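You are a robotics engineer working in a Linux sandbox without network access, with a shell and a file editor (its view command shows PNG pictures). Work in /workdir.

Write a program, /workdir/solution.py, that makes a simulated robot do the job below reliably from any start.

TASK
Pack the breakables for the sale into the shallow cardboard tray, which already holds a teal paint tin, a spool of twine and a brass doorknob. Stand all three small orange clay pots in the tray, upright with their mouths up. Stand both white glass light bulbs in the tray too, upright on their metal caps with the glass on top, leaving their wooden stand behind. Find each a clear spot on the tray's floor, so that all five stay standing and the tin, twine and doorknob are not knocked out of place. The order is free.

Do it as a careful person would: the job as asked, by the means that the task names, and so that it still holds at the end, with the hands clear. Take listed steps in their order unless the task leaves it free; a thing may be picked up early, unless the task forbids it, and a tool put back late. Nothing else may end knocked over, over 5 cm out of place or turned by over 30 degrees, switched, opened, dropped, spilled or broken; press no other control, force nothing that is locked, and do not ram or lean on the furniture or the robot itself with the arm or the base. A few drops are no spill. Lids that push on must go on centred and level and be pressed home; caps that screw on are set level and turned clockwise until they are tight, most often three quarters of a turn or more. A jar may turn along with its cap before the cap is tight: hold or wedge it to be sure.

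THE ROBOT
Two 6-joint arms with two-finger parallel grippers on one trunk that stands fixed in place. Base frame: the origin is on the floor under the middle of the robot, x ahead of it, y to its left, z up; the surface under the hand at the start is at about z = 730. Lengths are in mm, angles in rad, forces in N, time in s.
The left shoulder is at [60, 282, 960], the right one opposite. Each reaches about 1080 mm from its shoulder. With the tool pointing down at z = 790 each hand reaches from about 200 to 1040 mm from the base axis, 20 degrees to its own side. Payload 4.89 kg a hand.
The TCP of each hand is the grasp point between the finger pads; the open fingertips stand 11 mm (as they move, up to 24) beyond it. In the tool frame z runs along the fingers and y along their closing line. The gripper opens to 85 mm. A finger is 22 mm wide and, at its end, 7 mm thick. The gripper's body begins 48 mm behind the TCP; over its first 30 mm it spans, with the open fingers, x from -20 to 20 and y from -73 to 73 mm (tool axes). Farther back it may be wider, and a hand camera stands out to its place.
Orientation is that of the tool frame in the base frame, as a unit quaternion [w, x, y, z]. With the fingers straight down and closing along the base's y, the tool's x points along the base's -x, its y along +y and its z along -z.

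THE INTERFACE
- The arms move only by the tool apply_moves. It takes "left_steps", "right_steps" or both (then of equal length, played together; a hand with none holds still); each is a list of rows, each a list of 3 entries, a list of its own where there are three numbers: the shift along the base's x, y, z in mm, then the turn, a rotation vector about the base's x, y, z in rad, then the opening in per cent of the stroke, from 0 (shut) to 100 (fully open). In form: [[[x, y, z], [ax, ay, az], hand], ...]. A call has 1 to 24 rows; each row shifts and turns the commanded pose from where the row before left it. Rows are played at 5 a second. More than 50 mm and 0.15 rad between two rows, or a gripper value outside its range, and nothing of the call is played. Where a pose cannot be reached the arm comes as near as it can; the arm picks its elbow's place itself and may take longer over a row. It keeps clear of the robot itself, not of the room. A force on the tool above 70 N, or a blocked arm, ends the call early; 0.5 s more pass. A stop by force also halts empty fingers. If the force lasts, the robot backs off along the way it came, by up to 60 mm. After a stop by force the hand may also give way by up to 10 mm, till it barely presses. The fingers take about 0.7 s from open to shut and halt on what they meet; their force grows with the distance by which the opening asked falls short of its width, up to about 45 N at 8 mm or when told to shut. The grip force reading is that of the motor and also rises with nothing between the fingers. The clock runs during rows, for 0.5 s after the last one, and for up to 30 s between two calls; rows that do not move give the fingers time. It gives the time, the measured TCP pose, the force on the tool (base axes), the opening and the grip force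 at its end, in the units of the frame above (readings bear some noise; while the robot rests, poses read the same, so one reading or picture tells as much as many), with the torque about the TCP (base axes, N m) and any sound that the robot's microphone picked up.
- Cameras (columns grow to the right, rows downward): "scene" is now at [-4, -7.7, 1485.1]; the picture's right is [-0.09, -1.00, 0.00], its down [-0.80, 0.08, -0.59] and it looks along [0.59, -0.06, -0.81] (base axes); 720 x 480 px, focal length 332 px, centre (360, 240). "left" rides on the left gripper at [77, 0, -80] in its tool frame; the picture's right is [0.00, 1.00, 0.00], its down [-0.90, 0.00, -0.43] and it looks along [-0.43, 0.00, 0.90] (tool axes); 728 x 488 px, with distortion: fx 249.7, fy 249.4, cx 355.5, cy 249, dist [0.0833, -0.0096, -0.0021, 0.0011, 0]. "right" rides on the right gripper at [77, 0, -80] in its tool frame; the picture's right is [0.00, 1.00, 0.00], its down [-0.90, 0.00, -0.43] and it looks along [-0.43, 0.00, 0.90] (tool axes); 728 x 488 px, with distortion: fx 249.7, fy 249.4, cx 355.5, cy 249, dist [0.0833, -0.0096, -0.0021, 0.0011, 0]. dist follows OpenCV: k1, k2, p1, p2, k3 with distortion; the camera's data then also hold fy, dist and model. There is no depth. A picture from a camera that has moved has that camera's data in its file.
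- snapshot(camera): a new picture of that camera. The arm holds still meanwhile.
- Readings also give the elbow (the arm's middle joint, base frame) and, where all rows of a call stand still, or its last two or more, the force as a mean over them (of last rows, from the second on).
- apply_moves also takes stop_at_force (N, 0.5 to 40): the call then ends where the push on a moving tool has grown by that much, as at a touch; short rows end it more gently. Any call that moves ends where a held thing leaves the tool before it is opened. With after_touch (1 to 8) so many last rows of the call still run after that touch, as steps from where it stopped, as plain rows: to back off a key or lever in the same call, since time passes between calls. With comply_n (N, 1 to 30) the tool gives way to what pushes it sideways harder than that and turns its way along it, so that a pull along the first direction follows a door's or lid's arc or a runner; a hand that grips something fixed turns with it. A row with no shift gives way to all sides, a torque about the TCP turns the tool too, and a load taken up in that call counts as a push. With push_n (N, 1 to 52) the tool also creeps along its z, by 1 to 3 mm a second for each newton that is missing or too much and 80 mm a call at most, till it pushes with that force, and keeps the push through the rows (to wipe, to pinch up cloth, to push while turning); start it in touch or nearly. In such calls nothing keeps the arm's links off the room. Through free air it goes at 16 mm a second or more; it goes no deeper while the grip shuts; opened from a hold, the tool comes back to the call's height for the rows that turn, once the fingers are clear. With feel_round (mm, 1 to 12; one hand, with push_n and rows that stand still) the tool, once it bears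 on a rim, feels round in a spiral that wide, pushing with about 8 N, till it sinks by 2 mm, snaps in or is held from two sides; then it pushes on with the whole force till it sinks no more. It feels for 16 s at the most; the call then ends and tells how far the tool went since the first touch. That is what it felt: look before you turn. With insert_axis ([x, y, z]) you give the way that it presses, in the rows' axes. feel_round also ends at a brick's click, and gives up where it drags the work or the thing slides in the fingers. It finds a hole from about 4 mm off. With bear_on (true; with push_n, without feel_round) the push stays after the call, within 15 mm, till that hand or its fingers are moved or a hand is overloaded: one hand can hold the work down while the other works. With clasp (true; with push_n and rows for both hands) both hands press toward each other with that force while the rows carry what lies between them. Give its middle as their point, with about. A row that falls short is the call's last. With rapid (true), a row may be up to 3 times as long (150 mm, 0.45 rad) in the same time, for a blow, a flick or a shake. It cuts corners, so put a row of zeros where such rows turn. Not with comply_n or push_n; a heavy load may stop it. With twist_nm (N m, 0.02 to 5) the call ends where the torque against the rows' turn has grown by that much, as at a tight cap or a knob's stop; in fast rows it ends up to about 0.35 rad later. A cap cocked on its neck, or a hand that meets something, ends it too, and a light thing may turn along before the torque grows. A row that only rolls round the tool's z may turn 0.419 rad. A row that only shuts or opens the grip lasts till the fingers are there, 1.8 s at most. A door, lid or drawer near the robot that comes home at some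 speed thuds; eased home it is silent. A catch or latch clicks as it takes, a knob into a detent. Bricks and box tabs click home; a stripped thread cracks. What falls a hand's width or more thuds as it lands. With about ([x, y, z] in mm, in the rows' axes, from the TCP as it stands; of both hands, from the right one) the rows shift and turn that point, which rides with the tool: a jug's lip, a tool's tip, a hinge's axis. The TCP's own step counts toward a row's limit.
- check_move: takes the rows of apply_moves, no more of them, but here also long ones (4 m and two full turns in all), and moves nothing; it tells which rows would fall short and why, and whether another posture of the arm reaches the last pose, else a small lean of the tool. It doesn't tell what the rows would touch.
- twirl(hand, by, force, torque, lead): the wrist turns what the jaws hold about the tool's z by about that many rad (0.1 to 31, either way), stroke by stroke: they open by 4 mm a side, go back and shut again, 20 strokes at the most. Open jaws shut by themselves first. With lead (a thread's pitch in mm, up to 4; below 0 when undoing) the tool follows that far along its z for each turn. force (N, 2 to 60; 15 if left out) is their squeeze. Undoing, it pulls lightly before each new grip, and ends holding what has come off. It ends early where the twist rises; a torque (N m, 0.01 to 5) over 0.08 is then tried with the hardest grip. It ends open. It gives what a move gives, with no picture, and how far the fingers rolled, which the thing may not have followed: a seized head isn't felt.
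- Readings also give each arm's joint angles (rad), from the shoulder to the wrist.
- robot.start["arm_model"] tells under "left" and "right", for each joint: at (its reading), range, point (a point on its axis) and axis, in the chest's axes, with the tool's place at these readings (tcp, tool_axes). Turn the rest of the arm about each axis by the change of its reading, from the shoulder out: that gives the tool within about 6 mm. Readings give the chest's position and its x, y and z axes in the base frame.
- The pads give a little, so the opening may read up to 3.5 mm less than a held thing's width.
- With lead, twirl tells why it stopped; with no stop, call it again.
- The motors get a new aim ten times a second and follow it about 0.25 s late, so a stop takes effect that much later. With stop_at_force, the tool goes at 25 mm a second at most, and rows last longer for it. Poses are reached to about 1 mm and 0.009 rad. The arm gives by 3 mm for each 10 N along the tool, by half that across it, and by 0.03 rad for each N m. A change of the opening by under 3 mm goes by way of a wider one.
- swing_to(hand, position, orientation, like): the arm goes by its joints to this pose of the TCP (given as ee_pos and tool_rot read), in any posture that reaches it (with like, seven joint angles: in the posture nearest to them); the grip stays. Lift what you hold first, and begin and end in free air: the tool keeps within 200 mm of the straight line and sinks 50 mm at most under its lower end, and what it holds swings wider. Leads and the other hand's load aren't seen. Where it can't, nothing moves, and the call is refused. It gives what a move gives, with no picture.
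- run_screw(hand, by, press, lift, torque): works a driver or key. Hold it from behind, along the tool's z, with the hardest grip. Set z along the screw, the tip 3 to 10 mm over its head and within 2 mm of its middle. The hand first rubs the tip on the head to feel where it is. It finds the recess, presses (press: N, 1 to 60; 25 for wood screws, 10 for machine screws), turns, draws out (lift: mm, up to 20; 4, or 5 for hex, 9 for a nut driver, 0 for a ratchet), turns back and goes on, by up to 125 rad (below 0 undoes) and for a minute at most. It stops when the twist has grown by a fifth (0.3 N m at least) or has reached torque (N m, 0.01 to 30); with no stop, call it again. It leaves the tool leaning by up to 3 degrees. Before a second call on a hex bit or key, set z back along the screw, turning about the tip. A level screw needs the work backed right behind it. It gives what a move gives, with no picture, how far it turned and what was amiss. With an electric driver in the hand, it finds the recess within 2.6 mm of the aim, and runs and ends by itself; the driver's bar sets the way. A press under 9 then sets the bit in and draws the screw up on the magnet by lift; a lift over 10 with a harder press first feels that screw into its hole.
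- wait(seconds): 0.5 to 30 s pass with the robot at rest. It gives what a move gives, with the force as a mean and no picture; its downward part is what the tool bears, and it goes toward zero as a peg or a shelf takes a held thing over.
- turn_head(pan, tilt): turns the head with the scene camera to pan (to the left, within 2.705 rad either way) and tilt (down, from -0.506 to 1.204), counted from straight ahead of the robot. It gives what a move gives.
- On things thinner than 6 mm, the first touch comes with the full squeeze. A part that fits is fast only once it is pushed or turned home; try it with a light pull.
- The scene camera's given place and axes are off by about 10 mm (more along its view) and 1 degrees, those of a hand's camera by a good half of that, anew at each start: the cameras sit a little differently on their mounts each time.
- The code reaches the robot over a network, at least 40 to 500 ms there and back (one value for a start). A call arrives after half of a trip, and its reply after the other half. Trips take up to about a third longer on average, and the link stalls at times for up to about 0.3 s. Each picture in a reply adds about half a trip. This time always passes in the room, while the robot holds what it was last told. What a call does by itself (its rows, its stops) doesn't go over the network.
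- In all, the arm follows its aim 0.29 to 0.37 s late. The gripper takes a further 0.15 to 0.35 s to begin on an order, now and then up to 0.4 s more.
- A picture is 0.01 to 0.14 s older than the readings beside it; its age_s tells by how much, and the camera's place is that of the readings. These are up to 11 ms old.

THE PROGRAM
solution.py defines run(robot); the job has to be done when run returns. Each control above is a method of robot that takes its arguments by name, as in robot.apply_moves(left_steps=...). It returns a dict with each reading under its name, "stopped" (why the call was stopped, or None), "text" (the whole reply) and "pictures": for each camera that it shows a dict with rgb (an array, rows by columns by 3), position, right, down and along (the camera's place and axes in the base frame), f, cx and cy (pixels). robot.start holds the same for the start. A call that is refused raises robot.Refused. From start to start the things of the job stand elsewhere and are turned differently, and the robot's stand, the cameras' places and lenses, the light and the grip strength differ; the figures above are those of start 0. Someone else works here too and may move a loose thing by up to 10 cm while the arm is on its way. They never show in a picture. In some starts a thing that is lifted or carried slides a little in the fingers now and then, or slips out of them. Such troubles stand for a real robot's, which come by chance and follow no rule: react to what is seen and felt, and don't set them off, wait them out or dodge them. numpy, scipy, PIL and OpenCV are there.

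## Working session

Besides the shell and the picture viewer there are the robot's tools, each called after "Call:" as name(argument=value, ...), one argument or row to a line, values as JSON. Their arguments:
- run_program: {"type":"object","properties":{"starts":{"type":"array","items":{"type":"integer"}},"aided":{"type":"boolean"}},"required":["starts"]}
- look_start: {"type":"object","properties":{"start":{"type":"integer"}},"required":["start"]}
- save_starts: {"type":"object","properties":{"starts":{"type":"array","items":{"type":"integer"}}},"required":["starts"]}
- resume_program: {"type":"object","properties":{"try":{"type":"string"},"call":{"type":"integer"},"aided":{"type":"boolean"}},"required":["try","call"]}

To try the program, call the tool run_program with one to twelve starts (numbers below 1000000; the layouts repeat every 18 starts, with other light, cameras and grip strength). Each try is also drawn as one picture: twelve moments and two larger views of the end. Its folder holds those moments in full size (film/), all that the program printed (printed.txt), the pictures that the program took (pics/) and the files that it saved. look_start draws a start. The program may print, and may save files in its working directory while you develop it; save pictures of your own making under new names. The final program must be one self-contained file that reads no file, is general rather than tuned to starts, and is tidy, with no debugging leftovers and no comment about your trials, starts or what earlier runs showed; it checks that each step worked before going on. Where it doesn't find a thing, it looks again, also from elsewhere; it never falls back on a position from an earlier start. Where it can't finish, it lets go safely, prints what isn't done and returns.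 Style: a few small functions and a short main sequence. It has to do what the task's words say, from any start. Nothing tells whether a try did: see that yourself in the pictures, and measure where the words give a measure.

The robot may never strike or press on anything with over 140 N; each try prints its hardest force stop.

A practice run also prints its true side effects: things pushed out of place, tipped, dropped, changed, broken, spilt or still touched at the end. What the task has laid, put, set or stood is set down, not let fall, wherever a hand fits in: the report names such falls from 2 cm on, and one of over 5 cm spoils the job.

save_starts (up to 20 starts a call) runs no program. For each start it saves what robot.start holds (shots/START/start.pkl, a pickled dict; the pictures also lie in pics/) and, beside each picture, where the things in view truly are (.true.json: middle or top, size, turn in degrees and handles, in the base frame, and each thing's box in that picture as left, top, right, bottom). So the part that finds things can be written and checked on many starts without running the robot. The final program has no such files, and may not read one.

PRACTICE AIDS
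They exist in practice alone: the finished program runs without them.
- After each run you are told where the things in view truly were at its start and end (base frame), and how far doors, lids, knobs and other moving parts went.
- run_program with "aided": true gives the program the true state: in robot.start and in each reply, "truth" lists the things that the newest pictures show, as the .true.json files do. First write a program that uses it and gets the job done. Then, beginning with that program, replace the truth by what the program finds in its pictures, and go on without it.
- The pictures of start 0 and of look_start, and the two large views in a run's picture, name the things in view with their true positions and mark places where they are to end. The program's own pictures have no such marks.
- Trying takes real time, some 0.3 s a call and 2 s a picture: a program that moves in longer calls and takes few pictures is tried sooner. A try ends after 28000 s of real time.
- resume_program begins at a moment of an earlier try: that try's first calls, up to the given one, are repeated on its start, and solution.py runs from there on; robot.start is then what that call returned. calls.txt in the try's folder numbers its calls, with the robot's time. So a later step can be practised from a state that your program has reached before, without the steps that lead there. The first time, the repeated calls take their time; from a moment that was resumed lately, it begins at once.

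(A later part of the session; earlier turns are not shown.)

View /tmp/e.png

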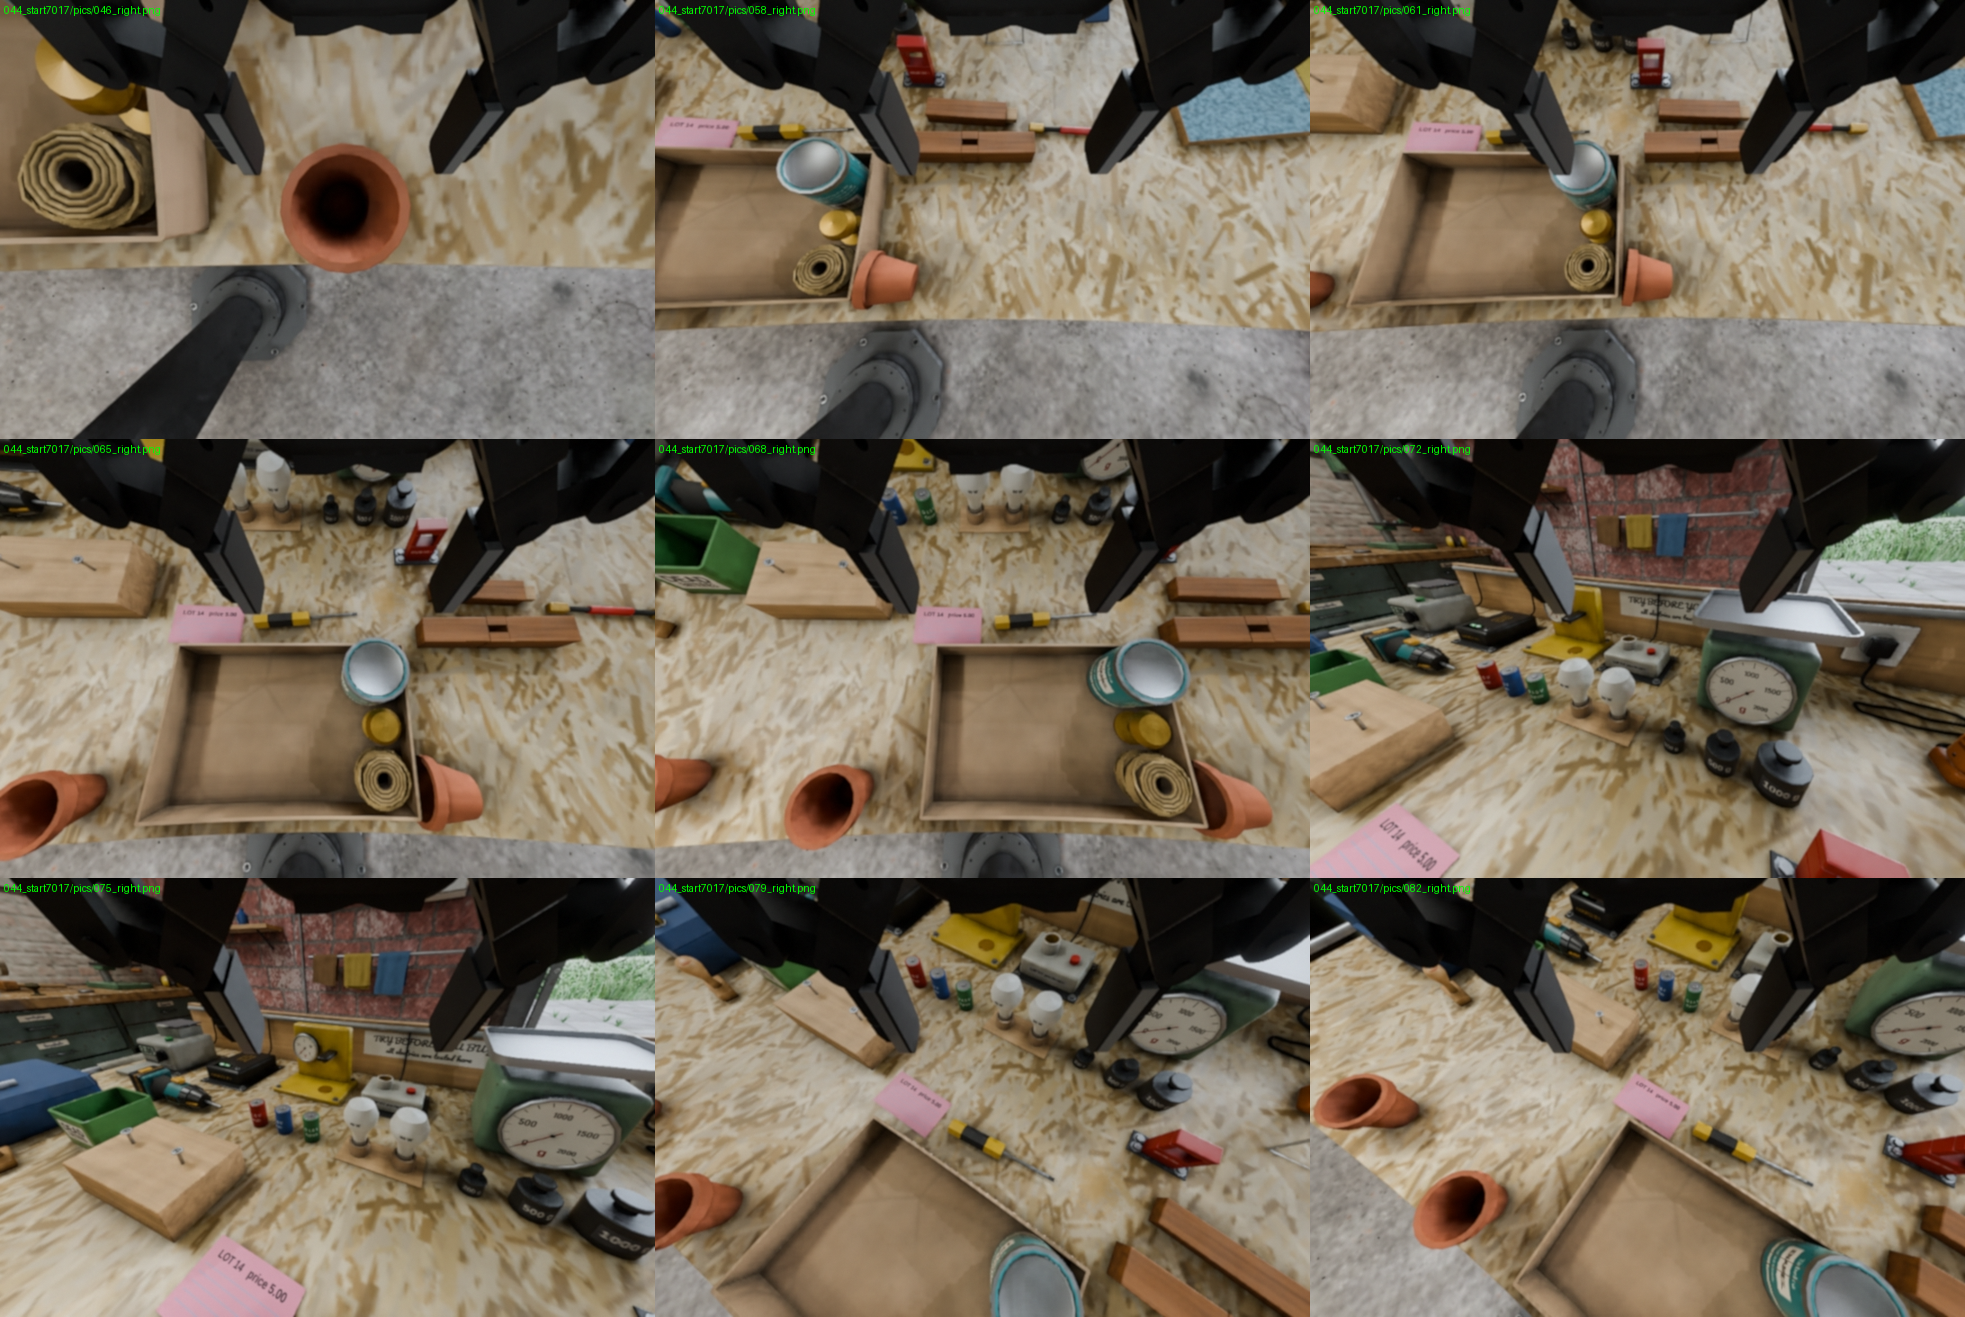

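```bash
cd /workdir && cmp solution.py dev/sol.py && cat solution.py
```

```text
"""Stand three clay pots and two light bulbs on clear spots of the cardboard tray.

Lengths are in mm and places in the robot's base frame; angles are in degrees.
"""
import functools
import itertools
from collections import namedtuple
from dataclasses import dataclass, replace

import cv2
import numpy as np
from scipy import ndimage, optimize
from scipy.spatial.transform import Rotation

UP = np.array([0.0, 0.0, 1.0])
TABLE = 730.0
FLOOR, RIM = TABLE + 4, TABLE + 55  # of the tray
TRAY = np.array([115.0, 175.0])  # half of its inside
CRUISE = TABLE + 210  # an empty hand clears everything at this height
WANTED = {"pot": 3, "bulb": 2}
ATTEMPTS = 16  # at taking a thing to the tray, in all
RESIDENTS = ("tin", "knob", "twine")  # what the tray already holds
PROFILES = {  # (height, radius) along each thing's axis; of a bulb only the glass
    "pot": [(0, 26), (56, 37), (56, 42), (71, 42)],
    "bulb": [(27, 12), (42, 15), (78, 30.5), (101, 21), (109, 1)],
    "tin": [(0, 43), (90, 43), (90, 45), (99, 45)],
    "twine": [(0, 35), (60, 35)],
    "knob": [(0, 25), (6, 25), (10, 10), (28, 10), (42, 25), (54, 22), (60, 5)],
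}
MIDDLE = {"pot": 45, "bulb": 78, "tin": 80, "twine": 50, "knob": 45}
LEVELS = {"pot": [TABLE], "bulb": [TABLE, TABLE + 8]}  # outside the tray: the table, the bulbs' stand
RESTING = {"pot": (82, 26), "bulb": (77, 13)}  # on its side: the tilt of its axis, the height of its foot
SURE = {"pot": 0.55, "bulb": 0.7}  # share of an outline that must be seen to believe in the thing
SURVEY = [  # of the left hand, mirrored for the right: place, heading, lean
    ((520, 280, 950), -55, -10),
    ((500, 440, 950), 45, 5),
    ((520, 440, 1030), 0, -10),
]
SWEEP = [np.array([x, y, RIM]) for y in (0, 350, -350, 650, -650, 175, -175) for x in (900, 650, 400)]


class Stuck(Exception):
    """The job cannot go on."""


# ---------------------------------------------------------------- geometry

def unit(vector):
    return vector / np.linalg.norm(vector, axis=-1, keepdims=True)


def about(axis, degrees):
    return Rotation.from_euler(axis, degrees, degrees=True).as_matrix()


def pointing(heading=0, lean=0):
    """Tool axes with the fingers down, leaning towards the heading."""
    return about("z", heading) @ about("y", -lean) @ np.diag([-1.0, 1.0, -1.0])


def angle_between(turn, other):
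    return np.degrees(Rotation.from_matrix(turn @ other.T).magnitude())


def frame_along(axis):
    """The level frame, tipped the shortest way to have its z along axis."""
    return Rotation.align_vectors([axis], [UP])[0].as_matrix()


def grid(centre, half, z, step):
    x, y = (c + step * np.arange(-(h // step), h // step + 1) for c, h in zip(centre, np.broadcast_to(half, 2)))
    return np.stack(np.broadcast_arrays(x[:, None], y[None, :], float(z)), -1)


def hand_parts(width):
    """Points that fill the pads, knuckles, palm, body and camera, in the tool frame."""
    inner, tip = width / 2, 24 - 13 * (width / 85) ** 2
    boxes = [
        ((-11, 11), (inner, inner + 10), (tip - 38, tip)),
        ((-11, 11), (-inner - 10, -inner), (tip - 38, tip)),
        ((-16, 16), (-inner - 30, inner + 30), (-50, tip - 46)),
        ((-20, 20), (-73, 73), (-78, -48)),
        ((-53, 37), (-45, 45), (-200, -82)),
        ((60, 100), (-16, 16), (-120, -80)),
    ]
    fill = lambda low, high: np.linspace(low, high, min(int((high - low) / 8) + 2, 12))
    return [np.array(list(itertools.product(*(fill(*side) for side in box)))) for box in boxes]


@dataclass(eq=False)
class Thing:
    kind: str
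    foot: np.ndarray
    axis: np.ndarray
    score: float = 0.0

    @property
    def middle(self):
        return self.foot + MIDDLE[self.kind] * self.axis

    @property
    def upright(self):
        return self.axis[2] > 0.98

    @property
    def radius(self):
        return max(radius for _, radius in PROFILES[self.kind])

    def rings(self):
        height, radius = np.array(PROFILES[self.kind], float).T[:, :, None, None]
        angle = np.linspace(0, 2 * np.pi, 32, endpoint=False)
        circle = np.column_stack([np.cos(angle), np.sin(angle)]) @ frame_along(self.axis).T[:2]
        return self.foot + height * self.axis + radius * circle

    def distance(self, points):
        """About how far the points lie outside the thing."""
        height, radius = np.array(PROFILES[self.kind], float).T
        along = (points - self.foot) @ self.axis
        out = np.linalg.norm(points - self.foot - along[..., None] * self.axis, axis=-1)
        return np.maximum(out - np.interp(along, height, radius), np.maximum(-along, along - height[-1]))

    def outline(self, eye):
        """Points round the silhouette as it is seen from eye, and their outward normals."""
        rays = self.rings() - eye
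        sight = rays.mean((0, 1))
        plane = frame_along(unit(sight)).T[:2]
        flat = rays @ plane.T * (sight @ sight / (rays @ sight))[..., None]
        mask = np.zeros((400, 400), np.uint8)
        for pair in zip(flat, flat[1:]):
            cv2.fillConvexPoly(mask, cv2.convexHull(np.int32(np.vstack(pair) * 16 + 1600.5)), 1, shift=3)
        border = max(cv2.findContours(mask, cv2.RETR_EXTERNAL, cv2.CHAIN_APPROX_NONE)[0], key=len)[:, 0]
        border = ndimage.gaussian_filter1d((border - 200) / 2, 3, axis=0, mode="wrap")
        normals = unit(np.roll(border, -2, 0) - np.roll(border, 2, 0))[:, ::-1] * [-1, 1]
        some = np.linspace(0, len(border), 64, endpoint=False).astype(int)
        return eye + sight + border[some] @ plane, normals[some] @ plane


@dataclass
class Tray:
    centre: np.ndarray
    yaw: float
    score: float

    def local(self, points):
        return ((points - self.centre) @ about("z", self.yaw))[..., :2]

    def outside(self, points):
        """How far the points lie outside the inner faces of the walls."""
        return (np.abs(self.local(points)) - TRAY).max(-1)

    def distance(self, points):
        return np.maximum(np.abs(self.outside(points) - 2) - 3, points[..., 2] - RIM)


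# ------------------------------------------------------------------ seeing

def ramp(value, zero, one):
    return np.clip((value - zero) / (one - zero), 0, 1)


def band_pass(image, fine, coarse):
    return cv2.GaussianBlur(image, (0, 0), fine) - cv2.GaussianBlur(image, (0, 0), coarse)


def colour_maps(rgb):
    """How much each pixel looks like each thing, with the light's colour taken out."""
    red, green, blue = np.log(cv2.GaussianBlur(rgb.astype(np.float32), (0, 0), 0.7) + 6).transpose(2, 0, 1)
    bright = green > np.percentile(green, 70)
    a, b, light = (c - np.median(c[bright]) for c in (red - green, green - blue, green))
    return {
        "pot": ramp(a - b / 2, 0.12, 0.29) * ramp(a - b / 2, 0.9, 0.6) * ramp(b, -0.05, 0.08),
        "bulb": 4 * ramp(light - np.maximum(2 * a + 3 * b, -3 * (a + b + 0.4)), -1.3, 0.8),
        "tin": ramp(-a - b, -0.1, 0.25),
        "twine": ramp(b - 1.2 * a, 0.04, 0.18) * ramp(b - a, 0.7, 0.45),
        "knob": ramp(b - a, 0.35, 0.7),
        "rim": light - a - b,
        "light": light,
    }


class View:
    """A picture as colour maps, with its camera corrected by mount (a shift and a turn)."""

    def __init__(self, picture, mount=np.zeros(6), hidden=()):
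        self.picture = picture
        self.seat(mount)
        self.maps = colour_maps(np.asarray(picture["rgb"]))
        for part, image in itertools.product(hidden, self.maps.values()):
            cv2.fillConvexPoly(image, cv2.convexHull(self.pixels(part).astype(np.int32)), np.nan)

    def seat(self, mount):
        axes = np.column_stack([self.picture[key] for key in ("right", "down", "along")])
        self.eye = self.picture["position"] + axes @ mount[:3]
        self.axes = axes @ Rotation.from_rotvec(mount[3:]).as_matrix()

    def pixels(self, points):
        lens = self.picture
        local = (points - self.eye) @ self.axes
        x, y = (np.clip(local[..., k] / np.maximum(local[..., 2], 1e-3), -2, 2) for k in (0, 1))
        k1, k2, p1, p2, k3 = lens.get("dist", np.zeros(5))
        r2 = np.minimum(x * x + y * y, 4)
        gain = 1 + r2 * (k1 + r2 * (k2 + r2 * k3))
        u = lens["f"] * (x * gain + 2 * p1 * x * y + p2 * (r2 + 2 * x * x)) + lens["cx"]
        v = lens.get("fy", lens["f"]) * (y * gain + 2 * p2 * x * y + p1 * (r2 + 2 * y * y)) + lens["cy"]
        return np.stack([u, v], -1).astype(np.float32)

    def sample(self, name, points):
        """A map's values at the points; NaN where they are not in view."""
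        return cv2.remap(self.maps[name], self.pixels(points), None, cv2.INTER_LINEAR, borderValue=np.nan)


def seen_mean(values):
    return np.nansum(values, 0) / np.maximum(np.isfinite(values).sum(0), 1)


def best(fits):
    return max(fits, key=lambda fit: fit.score)


def table_matches(first, second):
    """Pairs of places where the two views put the same patch of the table."""
    plane = grid((first.eye + second.eye)[:2] / 2, 400, TABLE, 1)
    images = [np.nan_to_num(view.sample("light", plane)) for view in (first, second)]
    one, other = (np.clip(band_pass(image, 1.5, 10), -0.25, 0.25) for image in images)
    peak = lambda m: (m[0] - m[2]) / (2 * (m[0] - 2 * m[1] + m[2]) - 1e-9)
    pairs = []
    for r, c in itertools.product(range(50, 750, 25), repeat=2):
        patch = one[r - 20:r + 21, c - 20:c + 21]
        if patch.std() > 0.015:
            match = cv2.matchTemplate(other[r - 48:r + 49, c - 48:c + 49], patch, cv2.TM_CCOEFF_NORMED)
            i, j = np.unravel_index(match.argmax(), match.shape)
            if match[i, j] > 0.75 and 0 < i < 56 and 0 < j < 56:
                shift = [i - 28 + peak(match[i - 1:i + 2, j]), j - 28 + peak(match[i, j - 1:j + 2]), 0]
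                pairs.append([plane[r, c], plane[r, c] + shift])
    return np.reshape(pairs, (-1, 2, 3))


def calibrate(views):
    """Find the mount that makes one camera's views agree on the table's grain, and apply it."""
    sights = []
    for pair in itertools.combinations(views, 2):
        places = table_matches(*pair)
        sights.append([(view, (places[:, k] - view.eye) @ view.axes) for k, view in enumerate(pair)])

    def on_table(view, rays):
        rays = rays @ view.axes.T
        return (view.eye + rays * (TABLE - view.eye[2]) / rays[:, 2:])[:, :2].ravel()

    def misfit(mount):
        for view in views:
            view.seat(mount)
        return np.concatenate([on_table(*a) - on_table(*b) for a, b in sights] + [mount / scale / 20])

    mount, scale = np.zeros(6), np.repeat([1, 0.002], 3)
    for tolerance in (4, 1.5, 0.5):
        mount = optimize.least_squares(misfit, mount, loss="cauchy", f_scale=tolerance, x_scale=scale).x
    misfit(mount)
    return mount


def find_tray(views, centre, span, step, yaws):
    """The rectangle within span of centre that best follows the inner edge of a light rim."""
    found = []
    for yaw in yaws:
        plane = grid((0, 0), TRAY + span + 9, RIM, step) @ about("z", yaw).T + [*centre[:2], 0]
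        maps, score = np.array([view.sample("rim", plane) for view in views]), 0
        for axis, sign in itertools.product((0, 1), (1, -1)):
            at = lambda image, mm: np.roll(image, -sign * round(mm / step), axis - 2)
            edge = seen_mean(np.tanh(3 * (at(maps, 3) - at(maps, -3))))
            score += at(ndimage.uniform_filter1d(edge, int(2 * TRAY[1 - axis] / step) | 1, 1 - axis), TRAY[axis]) / 4
        score[np.linalg.norm(plane[..., :2] - centre[:2], axis=-1) > span] = -1
        found.append(Tray(plane.reshape(-1, 3)[score.argmax()], yaw, score.max()))
    return best(found)


def agreement(views, thing, shifts=np.zeros((1, 3)), blur=1.8):
    """For each shift of the thing, the share of its outline that runs along a border of its colour."""
    total = seen = 0
    for view in views:
        points, normals = thing.outline(view.eye)
        reach = normals * max(blur, np.linalg.norm(thing.middle - view.eye) / 170)
        inner, outer = (view.sample(thing.kind, points + side + shifts[:, None]) for side in (-reach, reach))
        total = total + np.nansum(np.tanh(2 * (inner - outer)), 1) / len(points)
        seen = seen + np.isfinite(inner - outer).mean(1)
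    return total / np.maximum(seen, 0.75 * min(len(views), 2))


def slide(views, thing, stages=((33, 3), (21, 3), (4, 1), (1, 0.25))):
    """The thing, shifted on its level to where it agrees best with the views."""
    for span, step in stages:
        shifts = grid((0, 0), span, 0, step).reshape(-1, 3)
        scores = agreement(views, thing, shifts)
        thing = replace(thing, foot=thing.foot + shifts[scores.argmax()], score=scores.max())
    return thing


def standing(views, kind, point, levels):
    """The best fit near point of a thing that stands upright on one of the levels."""
    return best(slide(views, Thing(kind, np.array([*point[:2], z]), UP)) for z in levels)


def polish(views, thing):
    """The thing, shifted and tipped freely to where it agrees best with the views."""
    def moved(change):
        axis = unit(frame_along(thing.axis) @ [*change[3:] / 50, 1])
        return Thing(thing.kind, thing.middle + change[:3] - MIDDLE[thing.kind] * axis, axis)

    change = np.zeros(5)
    for blur in (5, 1.8):
        simplex = change + 1.5 * blur * np.eye(6, 5)
        result = optimize.minimize(lambda c: -agreement(views, moved(c), blur=blur)[0], change, method="Nelder-Mead",
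                                   options={"initial_simplex": simplex, "xatol": 0.3, "fatol": 0.002})
        change = result.x
    return replace(moved(change), score=-result.fun)


def lying(views, guess, level):
    """The best fit near the guess of a thing that rests on its side on a level."""
    tilt, height = RESTING[guess.kind]
    fits = []
    for heading in np.degrees(np.arctan2(guess.axis[1], guess.axis[0])) + np.arange(-12, 13, 2):
        axis = about("z", heading) @ about("y", tilt) @ UP
        foot = guess.middle - MIDDLE[guess.kind] * axis
        fits.append(slide(views, Thing(guess.kind, np.array([*foot[:2], level + height]), axis), ((9, 1.5), (1, 0.5))))
    return best(fits)


def tumbled(views, kind, point, level):
    """The best fit near point of a thing that has fallen: on its side, unless it clearly leans or stands."""
    shifts = np.vstack([grid((0, 0), 20, z, 5).reshape(-1, 3) for z in range(0, 61, 12)])
    tries = []
    for tilt, count in ((0, 1), (28, 8), (55, 14), (80, 18), (180, 1)):
        for heading in np.arange(count) * 360 / count:
            axis = about("z", heading) @ about("y", tilt) @ UP
            thing = Thing(kind, point - MIDDLE[kind] * axis, axis)
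            thing.foot += (level - min(thing.rings()[..., 2].min(), thing.foot[2])) * UP
            scores = agreement(views, thing, shifts, blur=5)
            tries.append(replace(thing, foot=thing.foot + shifts[scores.argmax()], score=scores.max()))
    tries.sort(key=lambda thing: -thing.score)
    free = best(polish(views, thing) for thing in tries[:3])
< truncated lines 342-433 >
...@ self.turn.T for part in parts])

    def study(self, point):
        """Two views of a point from above, from either side of it."""
        heading, distance = self.bearing(point)
        slant = np.clip((distance - 660) / 5.5, 0, 45)
        heading, views = heading if slant else 0, []
        turn = pointing(heading, slant - 10)
        eye = point - 350 * pointing(heading, slant)[:, 2]
        self.opening = 85
        for side in (80 * self.sign, -80 * self.sign):
            self.travel(eye + turn @ [-77, side, 80], turn)
            views.append(self.look())
        return views


# ------------------------------------------------------------------ knowing

class Bench:
    """The two arms, and what is known of the tray and the things."""

    def __init__(self, robot):
        self.robot = robot
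        self.arms = [Arm(robot, "left"), Arm(robot, "right")]
        self.busy, self.tray, self.things = None, None, []
        self.homes = {}  # where in the tray its residents first stood
        self.placed = []  # where in the tray something was set down
        self.touched = set()  # the kinds that may no longer stand upright
        self.failed = []  # poses of the hand that did not work

    def use(self, arm):
        """Make room for an arm by parking the other."""
        if self.busy not in (None, arm):
            self.busy.park()
        self.busy = arm
        return arm

    def study(self, point):
        arm = self.busy if self.busy and abs(point[1]) < 150 else self.arms[int(point[1] < 0)]
        return self.use(arm).study(point)

    def in_tray(self, thing):
        return self.tray.outside(thing.middle) < 0

    def levels(self, kind, point):
        return [FLOOR] if self.tray.outside(point) < 0 else LEVELS[kind]

    def packed(self, thing):
        """Whether it stands upright in the tray where it was set down, rather than where it fell."""
        set_down = any(np.linalg.norm(self.tray.local(thing.foot) - spot) < 25 for spot in self.placed)
        return thing.kind in WANTED and thing.upright and self.in_tray(thing) and set_down

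    def missing(self, kind):
        return WANTED[kind] - sum(thing.kind == kind for thing in self.things)

    def free(self, point):
        return all(thing.distance(point) > 10 for thing in self.things)

    def note(self, thing):
        """Believe in a good fit; of something that lies among the table's clutter, only in a very good one."""
        sure = thing.score > SURE[thing.kind] + (0 if thing.upright or self.in_tray(thing) else 0.13)
        if sure and self.missing(thing.kind) and self.free(thing.middle):
            self.things.append(thing)

    def update(self, views, centre, half):
        """Replace what is known of the pots and bulbs in an area by what the views show."""
        for kind in WANTED:
            old = [t for t in self.things if t.kind == kind and (abs(t.middle - centre)[:2] < half).all()]
            self.things = [thing for thing in self.things if thing not in old]
            points = [t.middle for t in old] + list(blobs(views, kind, centre, half, TABLE + MIDDLE[kind], 12))
            fits = [standing(views, kind, point, self.levels(kind, point)) for point in points]
            for thing in sorted(fits, key=lambda fit: -fit.score):
                self.note(thing)
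            for point in points[:len(old) + 5]:
                if kind in self.touched and self.missing(kind) and self.free(point):
                    self.note(tumbled(views, kind, point, self.levels(kind, point)[0]))

    def inspect(self):
        """Look into the tray from where it was last seen, or else from elsewhere, and note all that is in it."""
        for point in [self.tray.centre, *SWEEP]:
            views = self.study(point)
            rough = find_tray(views, point, 200, 3, range(-45, 46, 3))
            tray = find_tray(views, rough.centre, 6, 1, rough.yaw + np.arange(-2, 2.1, 0.5))
            residents = [find_resident(views, tray, kind) for kind in RESIDENTS]
            if tray.score > 0.45 and all(thing.score > 0.2 for thing in residents):
                break
        else:
            raise Stuck("the tray with its tin, knob and twine was not found")
        self.tray, self.things = tray, residents + [thing for thing in self.things if thing.kind in WANTED]
        self.homes = self.homes or {thing.kind: tray.local(thing.foot) for thing in residents}
        self.update(views, tray.centre, np.array([150, 220]))

    def search(self, points=SWEEP):
        """Look over the table, part by part, till every pot and bulb is accounted for."""
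        for point in points:
            if any(map(self.missing, WANTED)):
                self.update(self.study(point), point, np.array([190, 230]))

    def survey(self):
        """Calibrate the hand cameras, and take a first look for the tray and the breakables."""
        views = []
        for arm in self.arms:
            for (x, y, z), heading, lean in SURVEY:
                arm.travel([x, y * arm.sign, z], pointing(heading * arm.sign, lean))
                views.append(arm.look())
            arm.mount = calibrate(views[-len(SURVEY):])
        scene = View(self.robot.snapshot(camera="scene")["pictures"]["scene"])
        self.tray = find_tray([scene], np.array([550, 0]), 300, 3, range(-45, 46, 3))
        self.update(views, np.array([700, 0, TABLE]), np.array([450, 700]))


# ----------------------------------------------------------------- planning

# A grasp in the frame of the upright thing, with the openings to come with, to ask for, and to exceed when holding.
Grasp = namedtuple("Grasp", "point turn wide shut held cost")
GRASPS = {
    "pot": [Grasp((0, 0, 58), pointing(0, lean), 85, 62, 68, abs(lean) / 5 - 6) for lean in (30, -30, 48, -48)]
    + [Grasp((0, 34.5 * side, 65), about("x", -10 * side) @ pointing(), 26, 0, 2, 14) for side in (1, -1)],
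    "bulb": [Grasp((0, 0, 73), pointing(0, lean), 73, 49, 53, cost)
             for lean, cost in ((32, 0), (42, 8), (-42, 12), (-62, 16))],
}


@dataclass(eq=False)
class Hold:
    """A pose of the hand in which it has a thing in a given grasp."""
    thing: Thing
    grasp: Grasp
    place: np.ndarray
    turn: np.ndarray
    cost: float = 0.0

    @property
    def near(self):
        return self.place - (60 if self.thing.kind == "pot" else 75) * self.turn[:, 2]

    def route(self):
        """The poses on the way down to the thing and up with it, or the other way round."""
        above = lambda point: np.array([*point[:2], CRUISE])
        return [(point, self.turn) for point in (above(self.near), self.near, self.place, above(self.place))]


def lay_out(tray, things, count):
    """Spots for count more things that leave the widest gaps all round."""
    taken = np.array([tray.local(thing.middle) for thing in things])
    radii = np.array([thing.radius for thing in things])
    first, second = np.triu_indices(count, 1)

    def gaps(flat):
        spots = flat.reshape(-1, 2)
        return np.concatenate([
            (TRAY - 38 - spots).ravel(), (TRAY - 38 + spots).ravel(),
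            (np.linalg.norm(spots[:, None] - taken, axis=-1) - radii - 42).ravel(),
            np.linalg.norm(spots[first] - spots[second], axis=-1) - 84])

    rule = {"type": "ineq", "fun": lambda v: gaps(v[1:]) - v[0]}
    starts = np.random.default_rng(0).uniform(-TRAY + 40, TRAY - 40, (30, count, 2))
    tries = [optimize.minimize(lambda v: -v[0], np.r_[0, s.ravel()], constraints=rule).x[1:] for s in starts]
    widest = max(tries, key=lambda flat: gaps(flat).min())
    return [tray.centre + about("z", tray.yaw) @ [x, y, FLOOR - RIM] for x, y in widest.reshape(-1, 2)]


def clear_spots(bench, thing):
    """The spots left for the thing, nearest first. Bulbs get the far ones, where the hand leans over the pots."""
    settled = [t for t in bench.things if t.kind in RESIDENTS or bench.packed(t)]
    pots, bulbs = (count - sum(t.kind == kind for t in settled) for kind, count in WANTED.items())
    spots = sorted(lay_out(bench.tray, settled, pots + bulbs), key=lambda spot: spot[0])
    return sorted(spots[:pots] if thing.kind == "pot" else spots[pots:], key=lambda s: np.linalg.norm(s - thing.foot))


def holds(bench, arm, thing, grasp, itself):
    """The best ways round the thing's axis to have it in this grasp: with room for the hand, and easy on the arm."""
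    hand = np.vstack(hand_parts(grasp.wide))
    others = [t for t in bench.things if t is not itself and np.linalg.norm(t.middle - thing.middle) < 250]
    heading, distance = arm.bearing(thing.foot)
    easiest = pointing(heading, 30 if distance > 480 else -30)
    found = []
    for spin in range(0, 360, 10):
        frame = frame_along(thing.axis) @ about("z", spin)
        hold = Hold(thing, grasp, thing.foot + frame @ grasp.point, frame @ grasp.turn)
        points = np.vstack([hold.place + hand @ hold.turn.T, (hold.place + hold.near) / 2 + hand @ hold.turn.T])
        room = min(points[:, 2].min() - TABLE, *(t.distance(points).min() for t in [bench.tray, *others]))
        twist = angle_between(hold.turn, easiest)
        failures = sum(np.linalg.norm(f.place - hold.place) < 30 and angle_between(f.turn, hold.turn) < 35
                       for f in bench.failed)
        if room > 1 and twist < 120:
            found.append(replace(hold, cost=twist / 15 - min(room, 10) + 8 * failures))
    return sorted(found, key=lambda hold: hold.cost)[:10]


def plan(bench, thing):
    """An arm, and its holds for taking the thing and for standing it on a clear spot."""
    for spot in clear_spots(bench, thing):
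        for arm in sorted(bench.arms, key=lambda arm: -arm.sign * (thing.foot[1] + spot[1] / 2)):
            pairs = [pair for grasp in GRASPS[thing.kind] for pair in itertools.product(
                holds(bench, arm, thing, grasp, thing), holds(bench, arm, Thing(thing.kind, spot, UP), grasp, thing))]
            pairs.sort(key=lambda pair: pair[0].grasp.cost + pair[0].cost + pair[1].cost)
            in_reach = functools.cache(lambda hold: bench.use(arm).reaches(hold.route()))
            for take, put in itertools.islice((pair for pair in pairs if all(map(in_reach, pair))), 20):
                if arm.reaches(take.route() + put.route()[::-1]):
                    return arm, take, put
    raise Stuck(f"no way was found to take the {thing.kind} to a clear spot")


# ------------------------------------------------------------------ handling

def holding(arm, grasp):
    return arm.opening == grasp.shut and arm.width > grasp.held


def pick(arm, take):
    """Come close, check that the thing is still there, and close the fingers on it."""
    arm.opening = take.grasp.wide
    arm.travel(*take.route()[0])
    if not arm.move(take.near, take.turn, step=5, stop_at_force=8):
        return False
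    seen = slide([arm.look()], take.thing, ((14, 2), (2, 0.5)))
    shift = seen.foot - take.thing.foot
    if seen.score < 0.4 or np.linalg.norm(shift) > 11:
        return False
    if np.linalg.norm(take.near + shift - arm.place) > 3:
        arm.move(take.near + shift, take.turn)
    if arm.move(take.place + shift, take.turn, step=5, stop_at_force=4):
        arm.grip(take.grasp.shut)
    return holding(arm, take.grasp)


def carry(bench, arm, to):
    """Lift the held thing clear of all on its way, and bring it over its place."""
    way = np.linspace(arm.place, to.place, 30)[:, :2]
    gap = lambda thing: np.linalg.norm(way - thing.middle[:2], axis=1).min() - thing.radius - to.thing.radius
    passed = [thing for thing in bench.things if gap(thing) < 12]
    z = max([TABLE + 65] + [t.rings()[..., 2].max() for t in passed]) + 30 + to.grasp.point[2]
    return (arm.move(arm.place + 30 * UP, step=10) and arm.rise(z)
            and arm.move([*to.place[:2], z], to.turn) and holding(arm, to.grasp))


def lower(arm, place, turn):
    """Lower the held thing till it touches, slowly over the last stretch."""
    if arm.move(place + 10 * UP, turn, step=5, stop_at_force=3):
        arm.move(place - 20 * UP, turn, step=2, stop_at_force=2)


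def set_down(arm, put):
    """Lower the held thing; True if it then stands on its spot.

    An early touch means that it has slid down in the fingers or has met something: a look tells which.
    """
    lower(arm, put.place, put.turn)
    early = arm.place[2] - put.place[2]
    if not holding(arm, put.grasp) or early > 35:
        return False
    return early < 10 or slide([arm.look()], put.thing, ((8, 1),)).score > 0.3


def let_go(arm, grasp):
    arm.grip(grasp.wide)
    arm.move(arm.place - 55 * arm.turn[:, 2], step=15)
    arm.rise()


def stand_down(arm):
    """Set down whatever the hand may hold, and lift the hand clear."""
    if arm.width > arm.opening + 3:
        arm.move([*arm.place[:2], TABLE + 30], step=3, stop_at_force=2)
        arm.grip(min(arm.width + 14, 85))
    arm.rise()


def pack(bench, thing):
    """Take one thing to a clear spot; if that goes wrong, put it back or find it again."""
    arm, take, put = plan(bench, thing)
    bench.things.remove(thing)
    bench.touched.add(thing.kind)
    taken = pick(arm, take)
    done = taken and carry(bench, arm, put) and set_down(arm, put)
    if done:
        bench.placed.append(bench.tray.local(put.thing.foot))
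    elif holding(arm, take.grasp):
        bench.failed.append(put)
        carry(bench, arm, take)
        lower(arm, np.array([*arm.place[:2], take.place[2]]), arm.turn)
    elif not taken:
        bench.failed.append(take)
    last_place = np.array([*(arm.place if taken else thing.middle)[:2], RIM])
    let_go(arm, take.grasp)
    if not done:
        bench.search([last_place])


def next_thing(bench):
    """Whatever fell into the tray comes first, then the pots, then the bulbs, which tip most easily."""
    loose = [thing for thing in bench.things if thing.kind in WANTED and not bench.packed(thing)]
    order = lambda t: (not bench.in_tray(t), t.kind != "pot", t.foot[1] if t.kind == "pot" else -t.foot[1])
    return min(loose, key=order, default=None)


def report(bench):
    for kind, count in WANTED.items():
        packed = sum(thing.kind == kind and bench.packed(thing) for thing in bench.things)
        print("Done:" if packed == count else "Not done:", f"{packed} of {count} {kind}s seen standing in the tray.")
    for thing in bench.things:
        if thing.kind in RESIDENTS and np.linalg.norm(bench.tray.local(thing.foot) - bench.homes[thing.kind]) > 30:
            print(f"The {thing.kind} is out of place.")


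def run(robot):
    bench = Bench(robot)
    try:
        bench.survey()
        bench.inspect()
        for _ in range(ATTEMPTS):
            bench.search()
            thing = next_thing(bench)
            if thing is None:
                break
            pack(bench, thing)
            bench.inspect()
        bench.busy.park()
    except (Stuck, robot.Refused) as reason:
        print("Stopped:", reason)
        for arm in bench.arms:
            stand_down(arm)
    report(bench)
```

```bash
cd /workdir && ls dev && ls runs | tail -30 && cat dev/mk.sh && cat dev/audit.py && cat dev/t_bulb.py
```

```text
arrive.py
audit.py
c1.py
data.py
e1.py
e2.py
e3.py
e4.py
holds.py
l.sh
lg.sh
lib0.py
mk.sh
mont.py
mounts.pkl
o_band.py
o_mis.py
o_s.py
p1.py
p2.py
p3.py
rv.py
sol.py
sol_v1.py
sol_v2.py
sol_v3.py
sol_v4.py
sol_v5.py
spy.py
t1.py
t10.py
t10b.py
t2.py
t3.py
t4.py
t5.py
t6.py
t7.py
t8.py
t9.py
t_bulb.py
t_bulb2.py
t_bulb3.py
t_fp.py
t_held.py
t_lie.py
t_lvl.py
t_margin.py
t_show.py
tv.py
vis.py
041_start6012
041_start6013
041_start6014
041_start6015
041_start6016
041_start6017
042_start6005
042_start6007
042_start6008
042_start6010
043_start7000
043_start7001
043_start7002
043_start7003
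043_start7004
043_start7005
043_start7006
043_start7007
043_start7008
043_start7018
044_start7009
044_start7010
044_start7011
044_start7012
044_start7013
044_start7014
044_start7015
044_start7016
044_start7017
044_start7036
#!/bin/bash
cd /workdir; cat dev/sol.py "$@" dev/spy.py > solution.py; python3 -c "import ast;ast.parse(open('solution.py').read())"
import sys, glob, os, json, numpy as np
from PIL import Image, ImageDraw
dirs = sorted(sum((glob.glob('runs/%s_start*' % p) for p in sys.argv[1:]), []), key=lambda d: int(d.split('start')[1]))
ends, odd = [], []
for d in dirs:
    calls = [l.split() for l in open(d + '/calls.txt')]
    kinds = ''.join(c[3][0] for c in calls)
    pics = sorted(f for f in glob.glob(d + '/pics/*.png') if not os.path.basename(f).startswith('000'))
    snaps = [i for i, k in enumerate(kinds) if k == 's']
    out = []
    for n, i in enumerate(snaps):
        if kinds[i-4:i] == 'caaa':      # the look before a grasp
            nxt = snaps[n+1] - i - 1
            out.append(nxt)
            if nxt < 11: odd.append((d, n, nxt, pics[n], pics[n+1]))
    print(d, len(calls), 'moves after each grasp look:', out, 'checks', kinds.count('c'))
    ends.append(pics[-1])
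def sheet(files, out, cols, w, crop=None):
    ims = []
    for f in files:
        im = Image.open(f).convert('RGB').rotate(180)
        if crop: im = im.crop(crop)
        im = im.resize((w, int(w * im.height / im.width)), Image.LANCZOS)
        ImageDraw.Draw(im).text((3, 3), f.split('/')[1][4:] + ' ' + f.split('/')[-1][:3], fill=(0, 255, 0))
        ims.append(im)
    h = ims[0].height
    W = Image.new('RGB', (w * cols, h * -(-len(ims) // cols)))
    for i, im in enumerate(ims): W.paste(im, (i % cols * w, i // cols * h))
    W.save(out)
sheet(ends, 'v.png', 6, 260, (140, 110, 600, 400))
if odd: sheet([o[3] for o in odd], 'v2.png', 5, 300)
from rv import *
C = np.column_stack([[0,1,0], unit(np.array([-0.9,0,-0.43])), unit(np.array([-0.43,0,0.9]))])
def pview(f, mount=np.zeros(6), width=85):
    p = load(f)
    turn = np.column_stack([p[k] for k in ('right','down','along')]) @ C.T
    place = np.array(p['position']) - turn @ [77,0,-80]
    parts = [(part - part.mean(0)) * 1.25 + part.mean(0) for part in hand_parts(width)[:4]]
    return View(p, mount, [place + part @ turn.T for part in parts])
def files(d):
    return [f for f in sorted(glob.glob(d+'/pics/*.png')) if not os.path.basename(f).startswith('000_')]
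def mnts(d):
    f = '/tmp/mounts_%s.pkl' % os.path.basename(d)
    if not os.path.exists(f):
        F = files(d)
        pickle.dump({'left': calibrate([pview(x) for x in F[:3]]), 'right': calibrate([pview(x) for x in F[3:6]])}, open(f,'wb'))
    return pickle.load(open(f,'rb'))
def fits(V, centre, half):
    P = blobs(V, 'bulb', centre, half, TABLE + MIDDLE['bulb'], 12)
    F = sorted((standing(V, 'bulb', p, LEVELS['bulb']) for p in P), key=lambda f: -f.score)
    out = []
    for f in F:
        if all(np.linalg.norm((f.foot - o.foot)[:2]) > 40 for o in out): out.append(f)
    return out
if __name__ == '__main__':
    for d in sorted(sum((glob.glob('/workdir/runs/%s' % p) for p in sys.argv[1:]), [])):
        F = files(d); mo = mnts(d)
        V = [pview(f, mo['right']) for f in F[9:11]]
        print(os.path.basename(d), os.path.basename(F[9]), *['%.2f %s' % (f.score, f.foot.round()) for f in fits(V, SWEEP[0], np.array([190, 230]))[:4]], flush=True)
```

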